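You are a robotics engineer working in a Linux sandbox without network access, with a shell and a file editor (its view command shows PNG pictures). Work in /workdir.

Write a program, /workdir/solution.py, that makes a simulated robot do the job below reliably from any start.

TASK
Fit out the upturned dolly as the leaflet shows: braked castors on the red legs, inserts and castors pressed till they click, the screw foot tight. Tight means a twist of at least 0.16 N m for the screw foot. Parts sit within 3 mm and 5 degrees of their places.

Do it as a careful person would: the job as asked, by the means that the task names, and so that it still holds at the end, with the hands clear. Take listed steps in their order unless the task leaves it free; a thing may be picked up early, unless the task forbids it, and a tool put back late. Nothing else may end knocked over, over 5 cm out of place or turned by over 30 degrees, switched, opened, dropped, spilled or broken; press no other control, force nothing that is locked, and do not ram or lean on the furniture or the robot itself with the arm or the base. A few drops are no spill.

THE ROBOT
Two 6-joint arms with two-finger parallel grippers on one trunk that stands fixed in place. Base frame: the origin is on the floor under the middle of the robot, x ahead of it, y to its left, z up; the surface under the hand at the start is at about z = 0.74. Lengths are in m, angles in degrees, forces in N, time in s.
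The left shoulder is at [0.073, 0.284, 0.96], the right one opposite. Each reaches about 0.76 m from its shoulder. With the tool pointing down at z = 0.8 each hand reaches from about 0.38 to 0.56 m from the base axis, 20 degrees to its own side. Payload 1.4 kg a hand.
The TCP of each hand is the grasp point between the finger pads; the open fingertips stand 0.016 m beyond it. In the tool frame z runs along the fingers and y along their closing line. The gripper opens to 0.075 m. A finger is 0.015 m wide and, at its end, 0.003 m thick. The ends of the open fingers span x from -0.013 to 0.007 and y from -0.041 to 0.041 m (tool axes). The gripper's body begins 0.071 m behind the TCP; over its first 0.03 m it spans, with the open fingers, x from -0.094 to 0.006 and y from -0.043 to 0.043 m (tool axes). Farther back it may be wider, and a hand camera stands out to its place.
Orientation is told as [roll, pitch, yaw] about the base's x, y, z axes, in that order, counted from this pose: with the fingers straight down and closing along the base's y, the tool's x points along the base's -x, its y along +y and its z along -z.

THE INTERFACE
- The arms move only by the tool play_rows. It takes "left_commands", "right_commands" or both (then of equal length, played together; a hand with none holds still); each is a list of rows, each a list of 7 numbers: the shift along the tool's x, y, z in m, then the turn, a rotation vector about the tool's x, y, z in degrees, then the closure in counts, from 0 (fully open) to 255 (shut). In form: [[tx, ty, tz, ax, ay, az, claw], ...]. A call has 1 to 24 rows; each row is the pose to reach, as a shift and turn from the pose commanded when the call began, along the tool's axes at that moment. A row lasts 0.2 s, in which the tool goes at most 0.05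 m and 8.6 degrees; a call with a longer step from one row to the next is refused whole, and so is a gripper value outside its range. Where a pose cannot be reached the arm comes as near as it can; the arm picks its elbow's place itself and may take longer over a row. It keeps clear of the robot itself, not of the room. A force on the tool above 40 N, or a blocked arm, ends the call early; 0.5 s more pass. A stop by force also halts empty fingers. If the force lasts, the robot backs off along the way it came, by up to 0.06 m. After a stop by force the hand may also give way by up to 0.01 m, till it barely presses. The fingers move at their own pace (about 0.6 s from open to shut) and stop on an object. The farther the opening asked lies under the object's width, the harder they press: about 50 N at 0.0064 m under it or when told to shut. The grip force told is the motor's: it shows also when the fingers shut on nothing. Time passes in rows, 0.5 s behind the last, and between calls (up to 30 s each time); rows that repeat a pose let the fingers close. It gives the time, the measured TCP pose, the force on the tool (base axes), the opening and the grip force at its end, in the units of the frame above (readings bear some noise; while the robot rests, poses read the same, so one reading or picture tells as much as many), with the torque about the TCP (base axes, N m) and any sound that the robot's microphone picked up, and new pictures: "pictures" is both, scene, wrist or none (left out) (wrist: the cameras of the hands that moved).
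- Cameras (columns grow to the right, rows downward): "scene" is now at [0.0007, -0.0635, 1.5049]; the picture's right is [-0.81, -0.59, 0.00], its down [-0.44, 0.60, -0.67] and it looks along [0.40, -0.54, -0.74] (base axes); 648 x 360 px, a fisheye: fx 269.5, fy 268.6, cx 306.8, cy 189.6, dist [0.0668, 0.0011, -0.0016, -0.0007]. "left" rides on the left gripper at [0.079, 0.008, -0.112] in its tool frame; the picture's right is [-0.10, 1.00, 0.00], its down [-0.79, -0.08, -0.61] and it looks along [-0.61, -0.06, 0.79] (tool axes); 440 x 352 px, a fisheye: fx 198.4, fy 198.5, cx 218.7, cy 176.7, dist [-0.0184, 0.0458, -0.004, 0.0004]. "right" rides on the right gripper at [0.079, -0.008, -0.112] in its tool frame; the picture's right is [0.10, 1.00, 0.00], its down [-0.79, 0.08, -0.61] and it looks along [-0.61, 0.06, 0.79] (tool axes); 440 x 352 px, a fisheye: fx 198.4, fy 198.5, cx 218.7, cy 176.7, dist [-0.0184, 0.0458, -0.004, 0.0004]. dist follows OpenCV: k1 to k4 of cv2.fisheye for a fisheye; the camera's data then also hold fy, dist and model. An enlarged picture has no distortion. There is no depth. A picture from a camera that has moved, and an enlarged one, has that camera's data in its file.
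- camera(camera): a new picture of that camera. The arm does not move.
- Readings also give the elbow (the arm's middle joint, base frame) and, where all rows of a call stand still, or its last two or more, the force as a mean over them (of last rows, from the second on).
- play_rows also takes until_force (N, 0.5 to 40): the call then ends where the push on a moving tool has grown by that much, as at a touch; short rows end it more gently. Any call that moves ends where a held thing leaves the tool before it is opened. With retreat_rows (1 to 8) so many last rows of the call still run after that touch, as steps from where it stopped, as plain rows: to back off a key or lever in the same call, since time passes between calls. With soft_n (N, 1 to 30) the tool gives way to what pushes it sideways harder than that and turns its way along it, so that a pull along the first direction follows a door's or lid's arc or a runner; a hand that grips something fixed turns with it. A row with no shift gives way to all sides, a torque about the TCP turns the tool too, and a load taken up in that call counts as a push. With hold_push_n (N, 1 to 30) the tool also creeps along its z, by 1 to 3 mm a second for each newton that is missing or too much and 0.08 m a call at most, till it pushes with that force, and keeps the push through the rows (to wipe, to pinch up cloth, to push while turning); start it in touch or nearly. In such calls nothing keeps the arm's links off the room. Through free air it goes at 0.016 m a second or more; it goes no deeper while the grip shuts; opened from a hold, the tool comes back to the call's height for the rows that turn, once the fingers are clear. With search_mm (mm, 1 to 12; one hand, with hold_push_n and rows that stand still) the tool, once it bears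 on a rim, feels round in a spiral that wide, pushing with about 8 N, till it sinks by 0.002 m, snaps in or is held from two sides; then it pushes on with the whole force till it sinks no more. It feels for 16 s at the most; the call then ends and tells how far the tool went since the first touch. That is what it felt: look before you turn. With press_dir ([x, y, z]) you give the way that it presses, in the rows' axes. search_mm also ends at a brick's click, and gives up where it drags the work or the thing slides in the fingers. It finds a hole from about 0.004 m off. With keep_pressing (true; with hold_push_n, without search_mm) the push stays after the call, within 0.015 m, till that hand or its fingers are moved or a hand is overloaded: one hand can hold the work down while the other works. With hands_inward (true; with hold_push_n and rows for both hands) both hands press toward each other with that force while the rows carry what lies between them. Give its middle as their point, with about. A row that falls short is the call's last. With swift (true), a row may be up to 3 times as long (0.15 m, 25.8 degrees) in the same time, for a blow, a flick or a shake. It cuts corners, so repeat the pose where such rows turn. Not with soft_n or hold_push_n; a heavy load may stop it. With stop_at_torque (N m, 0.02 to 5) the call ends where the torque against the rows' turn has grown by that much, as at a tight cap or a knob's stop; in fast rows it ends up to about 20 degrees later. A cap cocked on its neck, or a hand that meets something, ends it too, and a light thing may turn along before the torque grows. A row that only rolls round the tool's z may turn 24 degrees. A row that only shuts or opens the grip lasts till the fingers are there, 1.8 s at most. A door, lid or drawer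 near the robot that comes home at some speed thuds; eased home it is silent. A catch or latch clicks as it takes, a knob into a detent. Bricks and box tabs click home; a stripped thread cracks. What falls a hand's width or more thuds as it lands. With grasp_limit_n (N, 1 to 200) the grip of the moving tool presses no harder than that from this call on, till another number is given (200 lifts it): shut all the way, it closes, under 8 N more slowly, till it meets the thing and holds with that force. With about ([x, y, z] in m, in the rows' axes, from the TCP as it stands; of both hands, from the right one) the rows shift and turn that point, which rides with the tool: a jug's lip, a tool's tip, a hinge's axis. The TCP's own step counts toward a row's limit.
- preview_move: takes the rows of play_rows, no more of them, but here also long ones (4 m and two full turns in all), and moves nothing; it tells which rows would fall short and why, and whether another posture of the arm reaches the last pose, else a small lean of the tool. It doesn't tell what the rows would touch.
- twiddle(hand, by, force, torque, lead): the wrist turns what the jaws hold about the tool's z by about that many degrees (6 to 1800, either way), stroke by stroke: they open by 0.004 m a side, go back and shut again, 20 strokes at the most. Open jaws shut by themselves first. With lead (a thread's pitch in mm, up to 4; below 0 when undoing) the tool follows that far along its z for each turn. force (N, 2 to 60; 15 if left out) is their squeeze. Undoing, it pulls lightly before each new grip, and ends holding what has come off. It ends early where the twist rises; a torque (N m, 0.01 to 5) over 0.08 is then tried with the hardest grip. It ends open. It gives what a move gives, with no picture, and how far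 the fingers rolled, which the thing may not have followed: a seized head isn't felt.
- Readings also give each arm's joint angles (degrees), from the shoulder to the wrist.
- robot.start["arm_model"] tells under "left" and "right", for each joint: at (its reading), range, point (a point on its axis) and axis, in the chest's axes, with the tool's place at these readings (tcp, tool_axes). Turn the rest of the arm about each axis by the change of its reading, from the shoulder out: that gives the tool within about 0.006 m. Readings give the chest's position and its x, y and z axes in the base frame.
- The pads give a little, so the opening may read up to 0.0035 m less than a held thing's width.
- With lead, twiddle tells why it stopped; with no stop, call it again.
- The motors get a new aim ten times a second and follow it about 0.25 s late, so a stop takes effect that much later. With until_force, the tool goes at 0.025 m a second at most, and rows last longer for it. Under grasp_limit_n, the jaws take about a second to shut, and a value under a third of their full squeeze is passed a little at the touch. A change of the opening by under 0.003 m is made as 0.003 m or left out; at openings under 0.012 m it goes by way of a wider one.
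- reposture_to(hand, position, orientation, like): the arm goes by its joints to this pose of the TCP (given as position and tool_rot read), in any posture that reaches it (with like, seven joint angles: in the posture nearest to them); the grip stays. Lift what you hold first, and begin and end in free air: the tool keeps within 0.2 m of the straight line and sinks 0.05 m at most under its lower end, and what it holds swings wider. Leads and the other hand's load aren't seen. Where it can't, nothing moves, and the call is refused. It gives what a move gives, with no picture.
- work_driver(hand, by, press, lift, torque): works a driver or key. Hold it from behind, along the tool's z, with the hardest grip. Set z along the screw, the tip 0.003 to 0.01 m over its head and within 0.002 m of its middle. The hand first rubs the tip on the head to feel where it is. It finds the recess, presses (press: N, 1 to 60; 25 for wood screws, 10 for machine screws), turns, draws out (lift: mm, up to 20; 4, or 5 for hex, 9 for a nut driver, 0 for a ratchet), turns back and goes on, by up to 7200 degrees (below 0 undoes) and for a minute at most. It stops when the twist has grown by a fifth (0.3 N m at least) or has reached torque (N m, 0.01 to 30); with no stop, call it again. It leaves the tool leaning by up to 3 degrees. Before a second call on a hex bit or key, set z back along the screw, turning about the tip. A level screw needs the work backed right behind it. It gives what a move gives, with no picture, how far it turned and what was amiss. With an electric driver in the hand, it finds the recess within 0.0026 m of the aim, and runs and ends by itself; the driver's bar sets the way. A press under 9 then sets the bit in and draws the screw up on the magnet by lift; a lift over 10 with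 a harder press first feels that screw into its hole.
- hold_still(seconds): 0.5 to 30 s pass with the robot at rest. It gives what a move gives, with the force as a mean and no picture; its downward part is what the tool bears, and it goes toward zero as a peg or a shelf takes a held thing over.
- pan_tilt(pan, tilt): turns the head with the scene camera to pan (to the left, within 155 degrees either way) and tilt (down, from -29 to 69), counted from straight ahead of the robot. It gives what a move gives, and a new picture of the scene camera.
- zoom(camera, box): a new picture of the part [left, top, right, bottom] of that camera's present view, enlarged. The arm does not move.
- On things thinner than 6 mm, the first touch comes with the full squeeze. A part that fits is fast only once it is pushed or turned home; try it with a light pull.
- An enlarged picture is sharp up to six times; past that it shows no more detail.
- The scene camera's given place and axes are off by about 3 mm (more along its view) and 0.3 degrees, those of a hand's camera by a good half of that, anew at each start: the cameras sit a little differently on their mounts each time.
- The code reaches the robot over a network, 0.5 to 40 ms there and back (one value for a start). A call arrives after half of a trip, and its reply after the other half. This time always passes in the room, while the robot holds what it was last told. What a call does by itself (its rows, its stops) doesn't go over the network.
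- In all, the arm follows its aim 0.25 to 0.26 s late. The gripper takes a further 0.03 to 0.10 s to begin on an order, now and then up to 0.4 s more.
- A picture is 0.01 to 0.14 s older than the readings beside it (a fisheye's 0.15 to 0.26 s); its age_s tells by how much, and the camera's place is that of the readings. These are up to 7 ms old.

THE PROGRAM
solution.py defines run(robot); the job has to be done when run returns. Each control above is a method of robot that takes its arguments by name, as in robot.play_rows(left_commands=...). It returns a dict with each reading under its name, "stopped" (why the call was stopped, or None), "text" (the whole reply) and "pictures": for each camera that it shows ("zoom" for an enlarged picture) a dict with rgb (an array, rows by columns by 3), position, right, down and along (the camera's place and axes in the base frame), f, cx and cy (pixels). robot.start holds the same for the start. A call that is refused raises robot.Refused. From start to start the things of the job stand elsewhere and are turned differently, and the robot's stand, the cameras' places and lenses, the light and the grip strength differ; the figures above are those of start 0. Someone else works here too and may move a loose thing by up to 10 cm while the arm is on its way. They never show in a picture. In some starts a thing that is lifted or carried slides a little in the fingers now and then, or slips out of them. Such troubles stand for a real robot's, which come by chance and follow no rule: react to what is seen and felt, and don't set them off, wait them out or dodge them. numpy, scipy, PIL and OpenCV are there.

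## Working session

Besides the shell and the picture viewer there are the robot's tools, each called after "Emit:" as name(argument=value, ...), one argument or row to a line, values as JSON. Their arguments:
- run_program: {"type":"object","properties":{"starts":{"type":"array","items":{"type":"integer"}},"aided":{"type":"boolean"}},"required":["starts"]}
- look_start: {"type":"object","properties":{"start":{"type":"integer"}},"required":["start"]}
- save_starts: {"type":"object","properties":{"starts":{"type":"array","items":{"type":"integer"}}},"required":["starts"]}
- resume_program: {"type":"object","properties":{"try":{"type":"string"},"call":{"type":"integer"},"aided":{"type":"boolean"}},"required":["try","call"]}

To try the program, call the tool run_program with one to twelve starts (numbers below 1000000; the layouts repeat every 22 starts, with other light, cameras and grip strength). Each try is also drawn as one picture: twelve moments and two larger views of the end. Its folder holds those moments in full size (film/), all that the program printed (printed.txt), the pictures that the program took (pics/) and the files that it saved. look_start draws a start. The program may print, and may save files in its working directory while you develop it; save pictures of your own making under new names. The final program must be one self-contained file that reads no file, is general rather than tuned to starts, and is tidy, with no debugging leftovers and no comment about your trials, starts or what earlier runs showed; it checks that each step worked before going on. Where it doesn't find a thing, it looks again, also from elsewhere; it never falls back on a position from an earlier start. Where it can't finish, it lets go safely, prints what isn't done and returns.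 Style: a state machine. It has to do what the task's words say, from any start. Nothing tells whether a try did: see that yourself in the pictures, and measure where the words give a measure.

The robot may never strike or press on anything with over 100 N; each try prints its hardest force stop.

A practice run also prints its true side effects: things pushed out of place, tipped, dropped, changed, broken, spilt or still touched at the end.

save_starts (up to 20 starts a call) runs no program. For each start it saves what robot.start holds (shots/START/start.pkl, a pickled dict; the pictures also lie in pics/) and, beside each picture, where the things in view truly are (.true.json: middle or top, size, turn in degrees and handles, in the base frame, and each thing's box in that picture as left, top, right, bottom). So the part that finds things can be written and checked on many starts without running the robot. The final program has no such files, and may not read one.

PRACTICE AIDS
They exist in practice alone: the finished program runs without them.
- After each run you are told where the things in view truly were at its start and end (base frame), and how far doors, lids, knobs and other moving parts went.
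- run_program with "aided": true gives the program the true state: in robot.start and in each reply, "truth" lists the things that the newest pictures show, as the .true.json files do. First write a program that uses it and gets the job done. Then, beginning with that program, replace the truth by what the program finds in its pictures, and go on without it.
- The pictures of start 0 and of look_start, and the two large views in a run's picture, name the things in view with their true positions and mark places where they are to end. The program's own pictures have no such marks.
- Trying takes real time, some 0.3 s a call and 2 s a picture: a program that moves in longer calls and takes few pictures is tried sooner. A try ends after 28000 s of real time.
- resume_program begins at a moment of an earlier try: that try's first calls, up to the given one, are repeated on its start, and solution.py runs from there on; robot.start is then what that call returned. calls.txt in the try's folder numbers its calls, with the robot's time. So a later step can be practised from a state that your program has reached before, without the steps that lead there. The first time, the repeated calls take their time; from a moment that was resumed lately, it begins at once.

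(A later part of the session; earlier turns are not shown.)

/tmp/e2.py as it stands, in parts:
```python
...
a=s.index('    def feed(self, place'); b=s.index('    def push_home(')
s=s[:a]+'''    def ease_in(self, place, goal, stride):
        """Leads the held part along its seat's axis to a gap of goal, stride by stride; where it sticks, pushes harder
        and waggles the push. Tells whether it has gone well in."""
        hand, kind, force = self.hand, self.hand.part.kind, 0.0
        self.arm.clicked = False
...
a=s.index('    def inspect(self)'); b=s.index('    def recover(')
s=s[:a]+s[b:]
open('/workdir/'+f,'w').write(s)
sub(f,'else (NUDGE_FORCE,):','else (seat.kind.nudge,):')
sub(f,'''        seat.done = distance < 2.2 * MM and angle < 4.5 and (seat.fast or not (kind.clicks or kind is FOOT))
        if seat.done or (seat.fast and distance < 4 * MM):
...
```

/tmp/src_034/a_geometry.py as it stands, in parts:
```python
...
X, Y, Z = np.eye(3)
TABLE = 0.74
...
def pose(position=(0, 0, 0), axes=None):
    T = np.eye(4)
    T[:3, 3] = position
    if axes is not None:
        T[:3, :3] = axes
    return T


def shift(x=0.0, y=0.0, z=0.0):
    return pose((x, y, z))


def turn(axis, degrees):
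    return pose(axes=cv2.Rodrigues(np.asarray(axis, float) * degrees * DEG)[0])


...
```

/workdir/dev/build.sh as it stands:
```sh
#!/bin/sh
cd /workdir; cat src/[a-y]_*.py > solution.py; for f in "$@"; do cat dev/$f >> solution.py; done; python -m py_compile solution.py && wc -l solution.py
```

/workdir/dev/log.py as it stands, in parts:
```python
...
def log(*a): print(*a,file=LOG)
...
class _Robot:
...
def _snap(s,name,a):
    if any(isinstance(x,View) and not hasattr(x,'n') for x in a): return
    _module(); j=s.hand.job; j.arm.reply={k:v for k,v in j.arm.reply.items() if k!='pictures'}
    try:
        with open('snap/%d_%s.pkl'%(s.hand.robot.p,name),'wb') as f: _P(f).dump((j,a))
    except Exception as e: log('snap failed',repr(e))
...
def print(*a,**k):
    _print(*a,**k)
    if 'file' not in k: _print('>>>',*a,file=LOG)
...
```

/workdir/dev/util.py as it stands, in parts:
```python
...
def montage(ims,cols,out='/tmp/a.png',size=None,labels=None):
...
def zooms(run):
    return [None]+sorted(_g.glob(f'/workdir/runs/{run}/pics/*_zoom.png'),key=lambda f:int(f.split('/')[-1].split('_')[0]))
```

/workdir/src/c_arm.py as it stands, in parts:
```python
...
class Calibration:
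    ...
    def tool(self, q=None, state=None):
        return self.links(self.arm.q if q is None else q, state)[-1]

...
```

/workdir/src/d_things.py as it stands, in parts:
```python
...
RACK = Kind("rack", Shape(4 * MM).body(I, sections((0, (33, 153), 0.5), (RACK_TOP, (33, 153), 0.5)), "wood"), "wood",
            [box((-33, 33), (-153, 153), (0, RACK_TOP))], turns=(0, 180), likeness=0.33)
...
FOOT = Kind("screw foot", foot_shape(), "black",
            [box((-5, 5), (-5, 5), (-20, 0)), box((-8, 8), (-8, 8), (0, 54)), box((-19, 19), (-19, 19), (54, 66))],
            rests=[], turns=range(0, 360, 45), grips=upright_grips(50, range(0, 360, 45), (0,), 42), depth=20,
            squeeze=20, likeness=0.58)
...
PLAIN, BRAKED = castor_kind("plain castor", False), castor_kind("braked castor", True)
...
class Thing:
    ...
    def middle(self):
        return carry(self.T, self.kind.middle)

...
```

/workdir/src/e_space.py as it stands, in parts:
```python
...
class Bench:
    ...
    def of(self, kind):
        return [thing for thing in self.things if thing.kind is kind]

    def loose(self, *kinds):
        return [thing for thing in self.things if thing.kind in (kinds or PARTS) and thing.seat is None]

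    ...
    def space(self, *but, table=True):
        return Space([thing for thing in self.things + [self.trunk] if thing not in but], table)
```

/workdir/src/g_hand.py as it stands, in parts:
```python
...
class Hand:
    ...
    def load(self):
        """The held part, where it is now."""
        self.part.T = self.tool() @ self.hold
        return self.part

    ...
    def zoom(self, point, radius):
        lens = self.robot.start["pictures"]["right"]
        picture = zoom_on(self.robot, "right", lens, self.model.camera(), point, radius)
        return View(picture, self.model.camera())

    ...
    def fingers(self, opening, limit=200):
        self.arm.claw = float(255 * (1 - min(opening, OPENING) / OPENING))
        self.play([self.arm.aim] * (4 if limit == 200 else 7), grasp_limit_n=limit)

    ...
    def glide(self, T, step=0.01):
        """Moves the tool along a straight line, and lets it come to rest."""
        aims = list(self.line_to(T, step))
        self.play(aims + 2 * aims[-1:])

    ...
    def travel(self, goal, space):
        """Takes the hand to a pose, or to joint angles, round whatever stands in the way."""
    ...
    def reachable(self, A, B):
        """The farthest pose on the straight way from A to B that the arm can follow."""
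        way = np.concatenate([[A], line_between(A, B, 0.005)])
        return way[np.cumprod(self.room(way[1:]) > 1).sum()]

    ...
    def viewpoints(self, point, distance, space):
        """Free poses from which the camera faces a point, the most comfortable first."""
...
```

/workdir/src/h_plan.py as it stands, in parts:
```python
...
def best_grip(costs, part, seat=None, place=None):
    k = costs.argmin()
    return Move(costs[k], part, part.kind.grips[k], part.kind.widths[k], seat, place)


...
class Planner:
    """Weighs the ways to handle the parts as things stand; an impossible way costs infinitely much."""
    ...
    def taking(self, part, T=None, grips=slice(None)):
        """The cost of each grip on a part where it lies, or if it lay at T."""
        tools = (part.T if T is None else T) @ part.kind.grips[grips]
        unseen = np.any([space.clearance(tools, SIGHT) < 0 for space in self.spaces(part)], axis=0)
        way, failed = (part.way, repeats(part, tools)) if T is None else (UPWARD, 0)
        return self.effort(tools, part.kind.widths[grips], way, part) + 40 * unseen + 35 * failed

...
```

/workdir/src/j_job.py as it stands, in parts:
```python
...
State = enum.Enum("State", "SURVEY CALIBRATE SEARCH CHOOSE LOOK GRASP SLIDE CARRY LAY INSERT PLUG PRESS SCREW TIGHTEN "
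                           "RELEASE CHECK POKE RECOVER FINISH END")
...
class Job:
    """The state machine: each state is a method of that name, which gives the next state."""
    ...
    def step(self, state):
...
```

View /tmp/a.png

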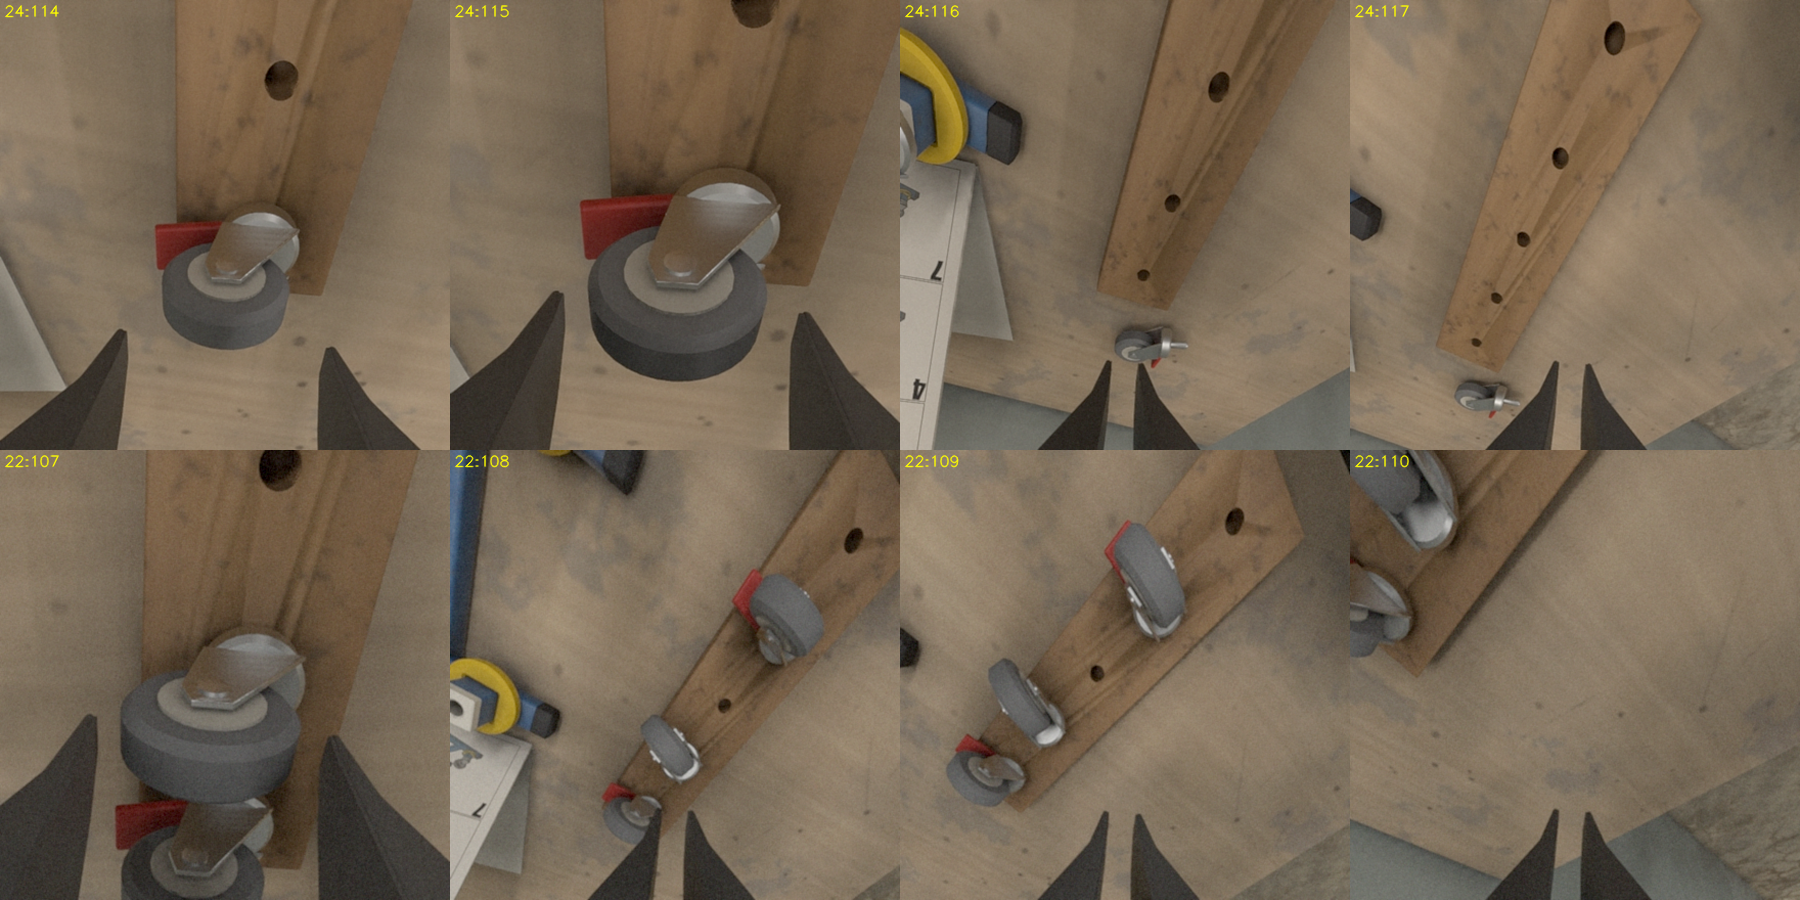

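```bash
cd /workdir/dev; cat > e6.py <<'EOF'
import glob,re,numpy as np
from collections import defaultdict
D=defaultdict(list)
for f in sorted(glob.glob('/workdir/runs/03[3-6]*/log.txt')+glob.glob('/workdir/runs/040*/log.txt')):
    run=f.split('/')[-2]; kind=None; first=False
    for l in open(f):
        m=re.match(r'LOOK t=(\d+) call=\d+ ([a-z ]+)\[.* lean (\d+)',l)
        if m: kind=m[2]; first=True; ln=int(m[3]); t=m[1]
        m=re.match(r'   load #(\d+) (\S+) x(\d+)\s+\[(.*?)\] \[(.*?)\] w (\S+)',l)
        if m:
            D[kind.split()[-1]].append((run,m[1],first,ln,np.array(m[4].split(),float),np.array(m[5].split(),float),float(m[6]))); first=False
for k,v in D.items():
    d=np.array([np.linalg.norm(x[4]) for x in v]); print(k,len(v),np.percentile(d,[50,90,97,100]).round(1))
    for x in v:
        if np.linalg.norm(x[4])>(2 if k in('castor','foot','insert') else 3.5) or np.linalg.norm(x[5])>5: print('    ',*x)
EOF
python e6.py; n=$(grep -n "left the tool" ../runs/035_start12/log.txt | head -1 | cut -d: -f1); sed -n "$((n-14)),$((n+3))p" ../runs/035_start12/log.txt | cut -c1-200
```

```text
buffer 291 [1.1 2.8 4.3 8.1]
     033_start1 33 True 40 [-3.89 -0.6   0.84] [ -5.39 -10.43  -4.57] 22.8
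     033_start1 34 False 40 [-0.8   0.02 -0.2 ] [-1.36  5.15 -1.34] 22.8
     033_start2 42 True 40 [1.36 0.56 5.68] [-0.61 -3.02  0.27] 27.8
     034_start11 19 True 0 [-2.01  0.62  4.2 ] [-0.6   6.54 -0.41] 28.1
     034_start11 33 True 30 [-0.02 -0.07  1.65] [ -0.2  -11.88   0.54] 22.8
     034_start12 33 True 30 [ 1.52 -0.03 -3.96] [0.43 9.03 0.52] 22.7
     034_start14 40 True 30 [ 2.04  0.66 -3.33] [ 0.55  8.37 -0.28] 22.7
     034_start15 16 True 10 [-2.74  0.13 -2.48] [-0.64 -1.59 -0.83] 22.8
     034_start6 44 True 30 [ 1.79 -0.9  -2.7 ] [0.45 8.62 0.25] 22.7
     034_start6 45 False 30 [-2.85  0.78  2.75] [  2.9  -13.21   1.41] 22.7
     034_start6 49 True 0 [-1.14  0.52  2.03] [3.84 6.04 4.42] 28.1
     034_start6 53 True 30 [1.54 0.27 3.77] [ 0.09 -7.9   1.02] 22.3
     034_start9 15 True 0 [-2.03  0.24  1.81] [3.39 6.8  2.94] 28.1
     034_start9 37 True 2 [-7.56  0.24  2.54] [ 0.16 51.4   5.37] 22.7
     036_start6 37 True 30 [-0.36 -0.11  5.56] [ 0.96 -3.16  0.89] 28.1
     036_start6 46 True 30 [ 2.15  0.51 -1.8 ] [-1.04  9.41 -0.36] 22.7
     036_start6 47 False 30 [-3.84 -0.36  4.3 ] [  2.29 -16.63   1.32] 22.7
     040_start22 15 True 10 [ 1.66 -0.13  4.45] [-0.03 -0.09 -0.4 ] 22.5
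     040_start23 31 True 40 [-2.5  -0.16  7.75] [  0.47 -45.91  -0.57] 27.9
     040_start23 32 False 40 [ 1.86  0.39 -5.28] [-2.800e-01 -4.685e+01  1.000e-02] 27.9
     040_start23 39 True 20 [ 0.27 -0.1   1.87] [-0.75 -6.43  0.19] 22.6
     040_start24 43 True 30 [0.06 0.27 2.1 ] [ 0.7  -5.81  0.61] 22.4
     040_start26 24 True 30 [ 1.7   0.31 -2.86] [-0.39  8.98 -0.29] 22.8
     040_start30 39 True 15 [1.23 0.35 3.96] [ 0.52 -3.17 -0.15] 22.7
     040_start32 40 True 20 [-0.2   0.09  2.3 ] [-0.81 -6.68 -0.22] 22.5
     040_start33 66 True 40 [-2.57 -0.33  3.78] [ 1.8  -1.77  1.71] 23.2
     040_start34 34 True 30 [ 1.48 -0.9  -3.21] [ 0.09 -0.38 -0.07] 22.8
foot 34 [1.3 2.  2.3 3. ]
     034_start12 48 True 0 [-1.31  1.24  1.03] [-1.14 -0.42 -0.2 ] 41.2
     040_start30 48 True 0 [-0.29 -0.14  3.02] [-0.03 -0.25  1.67] 41.0
     040_start34 51 True 0 [-1.88  0.44  1.16] [-0.4  -0.68 -0.18] 41.2
ring 289 [ 0.8  2.4  3.3 10.2]
     034_start12 74 True 30 [2.05 0.17 4.11] [1.33 3.02 2.62] 52.9
     034_start16 77 True 30 [1.75 0.27 3.46] [ 0.13 -0.16 -0.14] 53.9
     034_start6 85 True 40 [5.11 0.38 7.46] [ 1.73 -1.    3.03] 52.6
     034_start6 90 True 40 [2.62 0.36 5.48] [-0.51  0.96 -0.64] 52.6
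     035_start6 72 False 15 [ 1.69 -0.05  5.68] [-0.65 -1.3  -3.18] 52.2
     040_start31 77 False 0 [-0.47 -0.02 -1.57] [-0.23 -7.4   0.1 ] 55.0
     040_start32 103 True 0 [-1.94  0.1   9.98] [-0.81 -6.6   3.47] 52.3
     040_start33 96 True 1 [-0.09  0.2   3.69] [-0.2   0.26 -0.44] 52.7
insert 163 [ 0.9  1.6  2.5 12.8]
     033_start3 30 True 0 [-9.93  0.38 -1.22] [ -1.56 -59.72   0.09] 23.7
     034_start12 98 True 15 [-1.46  0.17 -1.96] [-0.18  0.38  0.16] 23.5
     034_start7 97 False 45 [ 1.53 -0.55  0.22] [2.9  7.38 1.36] 23.4
     036_start18 92 True 30 [-1.75  0.43  1.91] [0.57 0.55 0.75] 23.4
     036_start6 108 True 30 [-1.19  0.58  1.9 ] [0.43 0.43 0.13] 23.4
     036_start7 98 True 45 [ 3.93  0.22 -5.57] [-1.39 -1.13  0.18] 23.4
     040_start24 37 True 30 [-2.17 -0.    0.77] [ 1.02  0.13 -0.69] 23.5
     040_start26 92 True 0 [-11.75  -0.14   5.04] [  4.14 -44.24  -1.21] 23.5
     040_start26 93 False 0 [11.65  0.21 -4.83] [-3.67 44.6   1.71] 23.5
castor 118 [0.6 1.5 2.5 3.3]
     034_start15 118 True 14 [-1.19  0.89 -1.51] [-1.33 -0.83  0.17] 49.0
     036_start18 113 True 1 [1.89 0.08 2.49] [-0.17  0.05  0.71] 49.0
     040_start27 108 True 14 [-0.86  2.5  -1.98] [-3.1  -1.23  1.38] 49.0
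     040_start32 138 False 14 [ 0.38 -2.46  2.16] [ 3.2   0.   -0.65] 48.9
     040_start32 140 False 14 [ 0.5  -2.31  1.59] [ 3.05  0.06 -0.36] 48.7
   settle [ 0.3  -0.09  0.16]
CARRY t=496 call=262 
   load #81 252/0.96 x2  [-0.77  0.04  0.94] [-0.06 -0.63 -0.36] w 53.8
   load #82 252/0.96 x2  [ 0.01  0.06 -0.11] [ 0.01 -0.03  0.04] w 53.8
   load #83 252/0.96 x2  [ 0.03 -0.   -0.05] [0.   0.02 0.  ] w 53.8
   load #84 252/0.96 x2  [-0.02  0.    0.04] [-0.01 -0.03 -0.02] w 53.8
>>> (0, 2, 7) out 0.7 up -0.8 rot [-0.05 -0.66 -0.32] w 53.8 out 0.7 up -0.8 rot [-0.06 -0.68 -0.34] w 53.8
LAY t=500 call=269 
CHOOSE t=518 call=274 
LOOK t=518 call=274 bumper ring[ 0.39 -0.01] -> [ 0.39 -0.01] cost 0 lean 0
   reloc #85 bumper ring [ 0.39 -0.01] 269/0.93 x4 [ 0.2 -0.2  2.6  0.7]
GRASP t=520 call=276 
   trim #86 281/0.99 x1 True [ 0.79 -1.03 -0.01]
   settle [ 0.18 -0.13 -0.36]
   ! 281 play_rows ['stopped in row 8 (right hand): the held thing left the tool; the commanded pose is now the measured one']
>>> grasp: the arm was stopped (stopped in row 8 (right hand): the held thing left the tool; the commanded pose is now the measured one)
RECOVER t=531 call=282 
SEARCH t=534 call=285 
```

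```bash
cd /workdir/dev; cat > x_fall.py <<'EOF'

# dev: drop the rack's parts and take pictures of them
def run(robot):
    J=Job(_Robot(robot)); J.hand.job=J; hand=J.hand
    state=State.SURVEY
    while state is not State.CHOOSE: state=J.step(state)
    rng=np.random.default_rng(int(abs(J.bench.of(RACK)[0].T[1,3])*1e6))
    parts=J.bench.loose(FOOT)+sorted(J.bench.loose(PLAIN,BRAKED),key=lambda p:p.T[0,3])[::(1,-1)[rng.integers(2)]]
    for part in parts[:1]+parts[1::1][:3]:
        try:
            J.move=best_grip(Planner(hand,J.bench).taking(part),part); J.move.place=I
            state=State.LOOK
            while state in(State.LOOK,State.GRASP): state=J.step(state)
            if state is not State.CARRY: continue
            T=pose(np.r_[rng.normal(0,(.008,.018)),0.002])@hand.tool()@turn(Y,rng.uniform(-15,5))
            hand.glide(hand.reachable(hand.tool(),T))
            hand.fingers(hand.arm.width+.014); p=hand.load().middle(); hand.part=None
            hand.glide(hand.reachable(hand.tool(),shift(z=.05)@hand.tool()))
            p=np.r_[p[:2],TABLE+.02]
            V=hand.viewpoints(p,.19,J.bench.space())
            for T in (V[0],V[len(V)//4]):
                hand.travel(T,J.bench.space()); v=hand.zoom(p,.17); _snap(J.eyes,'fall',(part.kind,v)); log('FALL',part.kind.name,v.n)
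        except Trouble as e: log('trouble',e)
EOF
./build.sh log.py x_fall.py
```

```text
2428 solution.py
```

Emit:
run_program(
  starts=[0,2,3,5,8,13],
)

```text
start 0: the program ran to its end; ended at 210 s after 90 calls; force stops 0; side effects: none; picture: runs/041_start0/film.png
truly, at the start (base frame, m): end buffer middle [0.256, -0.701, 0.752], turned -86.0 degrees; bumper ring middle [0.228, 0.021, 0.748], turned -99.0 degrees; end buffer middle [0.259, -0.757, 0.752], turned 106.0 degrees; bumper ring middle [0.333, 0.031, 0.748], turned -79.0 degrees; end buffer middle [0.373, -0.75, 0.752], turned -70.0 degrees; bumper ring middle [0.416, -0.018, 0.748], turned -94.0 degrees; end buffer middle [0.495, -0.718, 0.752], turned 65.0 degrees; bumper ring middle [0.557, 0.009, 0.748], turned -68.0 degrees; leg insert middle [0.306, -0.698, 0.756], turned -91.0 degrees; plain castor middle [0.24, -0.119, 0.792], turned -97.0 degrees; leg insert middle [0.223, -0.605, 0.756], turned -118.0 degrees; plain castor middle [0.424, -0.143, 0.792], turned -97.0 degrees; leg insert middle [0.359, -0.62, 0.756], turned -74.0 degrees; braked castor middle [0.301, -0.13, 0.792], turned -97.0 degrees; leg insert middle [0.309, -0.624, 0.756], turned -70.0 degrees; braked castor middle [0.486, -0.154, 0.792], turned -97.0 degrees
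truly, at the end (base frame, m): end buffer middle [0.256, -0.701, 0.752], turned -86.0 degrees; bumper ring middle [0.228, 0.021, 0.748], turned -99.0 degrees; end buffer middle [0.259, -0.757, 0.752], turned 106.0 degrees; bumper ring middle [0.333, 0.031, 0.748], turned -79.0 degrees; end buffer middle [0.373, -0.75, 0.752], turned -70.0 degrees; bumper ring middle [0.416, -0.018, 0.748], turned -94.0 degrees; end buffer middle [0.495, -0.718, 0.752], turned 65.0 degrees; bumper ring middle [0.557, 0.009, 0.748], turned -68.0 degrees; leg insert middle [0.306, -0.698, 0.756], turned -91.0 degrees; plain castor middle [0.24, -0.119, 0.792], turned -97.0 degrees; leg insert middle [0.223, -0.605, 0.756], turned -118.0 degrees; plain castor middle [0.436, -0.185, 0.774], turned -136.0 degrees; leg insert middle [0.359, -0.62, 0.756], turned -74.0 degrees; braked castor middle [0.318, -0.171, 0.773], turned -157.0 degrees; leg insert middle [0.309, -0.624, 0.756], turned -70.0 degrees; braked castor middle [0.497, -0.165, 0.785], turned -143.0 degrees

start 2: the program ran to its end; ended at 205 s after 94 calls; force stops 0; side effects: none; picture: runs/041_start2/film.png
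truly, at the start (base frame, m): end buffer middle [0.249, -0.729, 0.752], turned -96.0 degrees; bumper ring middle [0.235, 0.015, 0.748], turned -83.0 degrees; end buffer middle [0.313, -0.713, 0.752], turned 75.0 degrees; bumper ring middle [0.324, 0.003, 0.748], turned -114.0 degrees; end buffer middle [0.375, -0.769, 0.752], turned -115.0 degrees; bumper ring middle [0.424, -0.021, 0.748], turned -90.0 degrees; end buffer middle [0.545, -0.721, 0.752], turned 54.0 degrees; bumper ring middle [0.56, -0.035, 0.748], turned -94.0 degrees; leg insert middle [0.378, -0.704, 0.756], turned -80.0 degrees; plain castor middle [0.258, -0.165, 0.792], turned -83.0 degrees; leg insert middle [0.293, -0.655, 0.756], turned -108.0 degrees; plain castor middle [0.443, -0.142, 0.792], turned -83.0 degrees; leg insert middle [0.381, -0.608, 0.756], turned -67.0 degrees; braked castor middle [0.32, -0.161, 0.792], turned -83.0 degrees; leg insert middle [0.446, -0.669, 0.756], turned -81.0 degrees; braked castor middle [0.505, -0.137, 0.792], turned -83.0 degrees
truly, at the end (base frame, m): bumper ring middle [0.235, 0.015, 0.748], turned -83.0 degrees; end buffer middle [0.313, -0.713, 0.752], turned 75.0 degrees; bumper ring middle [0.324, 0.003, 0.748], turned -114.0 degrees; end buffer middle [0.375, -0.769, 0.752], turned -115.0 degrees; bumper ring middle [0.424, -0.021, 0.748], turned -90.0 degrees; end buffer middle [0.545, -0.721, 0.752], turned 54.0 degrees; bumper ring middle [0.56, -0.035, 0.748], turned -94.0 degrees; leg insert middle [0.378, -0.704, 0.756], turned -80.0 degrees; plain castor middle [0.258, -0.165, 0.792], turned -83.0 degrees; leg insert middle [0.293, -0.655, 0.756], turned -108.0 degrees; plain castor middle [0.393, -0.262, 0.76], turned 25.0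 degrees; leg insert middle [0.381, -0.608, 0.756], turned -67.0 degrees; braked castor middle [0.352, -0.272, 0.773], turned 48.0 degrees; leg insert middle [0.446, -0.669, 0.756], turned -81.0 degrees; braked castor middle [0.687, -0.275, 0.77], turned 155.0 degrees; screw foot middle [0.366, -0.028, 0.783], turned -173.0 degrees

start 3: the program ran to its end; ended at 209 s after 91 calls; force stops 0; side effects: none; picture: runs/041_start3/film.png
truly, at the start (base frame, m): end buffer middle [0.228, -0.708, 0.752], turned -70.0 degrees; bumper ring middle [0.249, 0.014, 0.748], turned -92.0 degrees; end buffer middle [0.343, -0.787, 0.752], turned 73.0 degrees; bumper ring middle [0.333, 0.02, 0.748], turned -81.0 degrees; end buffer middle [0.345, -0.717, 0.752], turned -112.0 degrees; bumper ring middle [0.429, 0.012, 0.748], turned -92.0 degrees; end buffer middle [0.445, -0.73, 0.752], turned 116.0 degrees; bumper ring middle [0.582, -0.11, 0.748], turned -111.0 degrees; leg insert middle [0.291, -0.611, 0.756], turned -120.0 degrees; plain castor middle [0.242, -0.144, 0.792], turned -85.0 degrees; leg insert middle [0.221, -0.634, 0.756], turned -70.0 degrees; plain castor middle [0.427, -0.128, 0.792], turned -85.0 degrees; leg insert middle [0.354, -0.653, 0.756], turned -111.0 degrees; braked castor middle [0.304, -0.142, 0.792], turned -85.0 degrees; leg insert middle [0.483, -0.656, 0.756], turned -80.0 degrees; braked castor middle [0.489, -0.126, 0.792], turned -85.0 degrees
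truly, at the end (base frame, m): end buffer middle [0.228, -0.708, 0.752], turned -70.0 degrees; bumper ring middle [0.249, 0.014, 0.748], turned -92.0 degrees; end buffer middle [0.343, -0.787, 0.752], turned 73.0 degrees; bumper ring middle [0.333, 0.02, 0.748], turned -81.0 degrees; end buffer middle [0.345, -0.717, 0.752], turned -112.0 degrees; bumper ring middle [0.429, 0.012, 0.748], turned -92.0 degrees; end buffer middle [0.445, -0.73, 0.752], turned 116.0 degrees; bumper ring middle [0.582, -0.11, 0.748], turned -111.0 degrees; leg insert middle [0.291, -0.611, 0.756], turned -120.0 degrees; plain castor middle [0.171, -0.175, 0.753], turned 22.0 degrees; leg insert middle [0.221, -0.634, 0.756], turned -70.0 degrees; plain castor middle [0.38, -0.236, 0.756], turned 112.0 degrees; leg insert middle [0.354, -0.653, 0.756], turned -111.0 degrees; braked castor middle [0.28, -0.215, 0.769], turned 46.0 degrees; leg insert middle [0.483, -0.656, 0.756], turned -80.0 degrees; braked castor middle [0.489, -0.126, 0.792], turned -85.0 degrees

start 5: the program ran to its end; ended at 193 s after 86 calls; force stops 0; side effects: none; picture: runs/041_start5/film.png
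truly, at the start (base frame, m): end buffer middle [0.256, -0.72, 0.752], turned -103.0 degrees; bumper ring middle [0.24, -0.007, 0.748], turned -119.0 degrees; end buffer middle [0.314, -0.75, 0.752], turned 94.0 degrees; bumper ring middle [0.343, -0.022, 0.748], turned -95.0 degrees; end buffer middle [0.361, -0.702, 0.752], turned -104.0 degrees; bumper ring middle [0.428, -0.052, 0.748], turned -88.0 degrees; end buffer middle [0.423, -0.715, 0.752], turned 70.0 degrees; bumper ring middle [0.581, -0.067, 0.748], turned -73.0 degrees; leg insert middle [0.246, -0.63, 0.756], turned -71.0 degrees; plain castor middle [0.241, -0.152, 0.792], turned -93.0 degrees; leg insert middle [0.334, -0.608, 0.756], turned -79.0 degrees; plain castor middle [0.427, -0.161, 0.792], turned -93.0 degrees; leg insert middle [0.436, -0.604, 0.756], turned -107.0 degrees; braked castor middle [0.303, -0.158, 0.792], turned -93.0 degrees; leg insert middle [0.54, -0.569, 0.756], turned -54.0 degrees; braked castor middle [0.488, -0.167, 0.792], turned -93.0 degrees
truly, at the end (base frame, m): end buffer middle [0.256, -0.72, 0.752], turned -103.0 degrees; bumper ring middle [0.24, -0.007, 0.748], turned -119.0 degrees; end buffer middle [0.314, -0.75, 0.752], turned 94.0 degrees; bumper ring middle [0.343, -0.022, 0.748], turned -95.0 degrees; end buffer middle [0.361, -0.702, 0.752], turned -104.0 degrees; bumper ring middle [0.428, -0.052, 0.748], turned -88.0 degrees; end buffer middle [0.423, -0.715, 0.752], turned 70.0 degrees; bumper ring middle [0.581, -0.067, 0.748], turned -73.0 degrees; leg insert middle [0.246, -0.63, 0.756], turned -71.0 degrees; plain castor middle [0.238, -0.153, 0.792], turned -104.0 degrees; leg insert middle [0.334, -0.608, 0.756], turned -79.0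 degrees; plain castor middle [0.433, -0.179, 0.785], turned -132.0 degrees; leg insert middle [0.436, -0.604, 0.756], turned -107.0 degrees; braked castor middle [0.288, -0.166, 0.785], turned -54.0 degrees; leg insert middle [0.54, -0.569, 0.756], turned -54.0 degrees; braked castor middle [0.534, -0.18, 0.768], turned -161.0 degrees

start 8: the program ran to its end; ended at 217 s after 94 calls; force stops 0; side effects: none; picture: runs/041_start8/film.png
truly, at the start (base frame, m): end buffer middle [0.241, -0.734, 0.752], turned -64.0 degrees; bumper ring middle [0.243, -0.022, 0.748], turned -100.0 degrees; end buffer middle [0.304, -0.719, 0.752], turned 110.0 degrees; bumper ring middle [0.332, 0.013, 0.748], turned -90.0 degrees; end buffer middle [0.319, -0.774, 0.752], turned -79.0 degrees; bumper ring middle [0.405, 0.027, 0.748], turned -92.0 degrees; end buffer middle [0.41, -0.718, 0.752], turned 90.0 degrees; bumper ring middle [0.513, -0.029, 0.748], turned -100.0 degrees; leg insert middle [0.272, -0.579, 0.756], turned -92.0 degrees; plain castor middle [0.251, -0.13, 0.792], turned -90.0 degrees; leg insert middle [0.313, -0.638, 0.756], turned -84.0 degrees; plain castor middle [0.437, -0.13, 0.792], turned -90.0 degrees; leg insert middle [0.407, -0.611, 0.756], turned -74.0 degrees; braked castor middle [0.313, -0.133, 0.792], turned -90.0 degrees; leg insert middle [0.408, -0.656, 0.756], turned -90.0 degrees; braked castor middle [0.499, -0.134, 0.792], turned -90.0 degrees
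truly, at the end (base frame, m): end buffer middle [0.241, -0.734, 0.752], turned -64.0 degrees; bumper ring middle [0.243, -0.022, 0.748], turned -100.0 degrees; end buffer middle [0.304, -0.719, 0.752], turned 110.0 degrees; bumper ring middle [0.332, 0.014, 0.748], turned -90.0 degrees; end buffer middle [0.319, -0.774, 0.752], turned -79.0 degrees; bumper ring middle [0.405, 0.027, 0.748], turned -92.0 degrees; end buffer middle [0.41, -0.718, 0.752], turned 90.0 degrees; bumper ring middle [0.513, -0.029, 0.748], turned -100.0 degrees; leg insert middle [0.272, -0.579, 0.756], turned -92.0 degrees; plain castor middle [0.249, -0.13, 0.792], turned -96.0 degrees; leg insert middle [0.313, -0.638, 0.756], turned -84.0 degrees; plain castor middle [0.422, -0.27, 0.761], turned 18.0 degrees; leg insert middle [0.407, -0.611, 0.756], turned -74.0 degrees; braked castor middle [0.29, -0.215, 0.77], turned 25.0 degrees; leg insert middle [0.408, -0.656, 0.756], turned -90.0 degrees; braked castor middle [0.568, -0.262, 0.768], turned 149.0 degrees

start 13: the program ran to its end; ended at 225 s after 93 calls; force stops 0; side effects: none; picture: runs/041_start13/film.png
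truly, at the start (base frame, m): end buffer middle [0.326, -0.6, 0.752], turned -109.0 degrees; bumper ring middle [0.244, -0.003, 0.748], turned -107.0 degrees; end buffer middle [0.25, -0.711, 0.752], turned 104.0 degrees; bumper ring middle [0.342, 0.006, 0.748], turned -89.0 degrees; end buffer middle [0.383, -0.758, 0.752], turned -96.0 degrees; bumper ring middle [0.425, -0.02, 0.748], turned -75.0 degrees; end buffer middle [0.457, -0.747, 0.752], turned 92.0 degrees; bumper ring middle [0.615, -0.1, 0.748], turned -100.0 degrees; leg insert middle [0.334, -0.732, 0.756], turned -70.0 degrees; plain castor middle [0.258, -0.144, 0.792], turned -87.0 degrees; leg insert middle [0.277, -0.603, 0.756], turned -87.0 degrees; plain castor middle [0.444, -0.133, 0.792], turned -87.0 degrees; leg insert middle [0.465, -0.609, 0.756], turned -78.0 degrees; braked castor middle [0.321, -0.144, 0.792], turned -87.0 degrees; leg insert middle [0.417, -0.696, 0.756], turned -65.0 degrees; braked castor middle [0.506, -0.133, 0.792], turned -87.0 degrees
truly, at the end (base frame, m): end buffer middle [0.326, -0.6, 0.752], turned -109.0 degrees; bumper ring middle [0.244, -0.003, 0.748], turned -107.0 degrees; end buffer middle [0.25, -0.711, 0.752], turned 104.0 degrees; bumper ring middle [0.342, 0.006, 0.748], turned -89.0 degrees; end buffer middle [0.383, -0.758, 0.752], turned -96.0 degrees; bumper ring middle [0.425, -0.02, 0.748], turned -75.0 degrees; end buffer middle [0.457, -0.747, 0.752], turned 92.0 degrees; bumper ring middle [0.616, -0.099, 0.748], turned -100.0 degrees; leg insert middle [0.334, -0.732, 0.756], turned -70.0 degrees; plain castor middle [0.258, -0.144, 0.792], turned -87.0 degrees; leg insert middle [0.277, -0.603, 0.756], turned -87.0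 degrees; plain castor middle [0.471, -0.199, 0.757], turned 142.0 degrees; leg insert middle [0.465, -0.609, 0.756], turned -78.0 degrees; braked castor middle [0.189, -0.209, 0.755], turned 133.0 degrees; leg insert middle [0.417, -0.696, 0.756], turned -65.0 degrees; braked castor middle [0.568, -0.088, 0.768], turned -66.0 degrees
```

```bash
cd /workdir/dev; grep -h "FALL\|trouble\|>>>" ../runs/041_*/log.txt | tr '\n' ';' | cut -c1-1500; python - <<'EOF'
from util import *
import os,re,glob
ims=[];labs=[]
for f in sorted(glob.glob('/workdir/runs/041_*/log.txt')):
    run=f.split('/')[-2]; Z=zooms(run)
    ns=[(int(l.split()[-1]),l.split()[1]) for l in open(f) if l.startswith('FALL')][::2]
    for n,k in ns:
        ims.append((255*(np.array(Image.open(Z[n]).convert('RGB'))/255.)**.7).astype(np.uint8)); labs.append('%s:%d %s'%(run[9:],n,k))
if os.path.exists('/tmp/a.png'): os.remove('/tmp/a.png')
montage(ims,6,size=330,labels=labs)
EOF
```

```text
FALL screw foot 15;FALL screw foot 16;FALL braked castor 19;FALL braked castor 20;FALL plain castor 23;FALL plain castor 24;FALL braked castor 27;FALL braked castor 28;FALL screw foot 15;FALL screw foot 16;FALL braked castor 19;FALL braked castor 20;FALL plain castor 23;FALL plain castor 24;FALL braked castor 27;FALL braked castor 28;FALL screw foot 15;FALL screw foot 16;FALL braked castor 19;FALL braked castor 20;FALL plain castor 23;FALL plain castor 24;FALL braked castor 27;FALL braked castor 28;FALL screw foot 14;FALL screw foot 15;FALL plain castor 18;FALL plain castor 19;FALL braked castor 22;FALL braked castor 23;FALL plain castor 26;FALL plain castor 27;FALL screw foot 14;FALL screw foot 15;FALL braked castor 18;FALL braked castor 19;FALL plain castor 22;FALL plain castor 23;FALL braked castor 26;FALL braked castor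 27;FALL screw foot 15;FALL screw foot 16;FALL braked castor 19;FALL braked castor 20;FALL plain castor 23;FALL plain castor 24;FALL braked castor 27;FALL braked castor 28;
```

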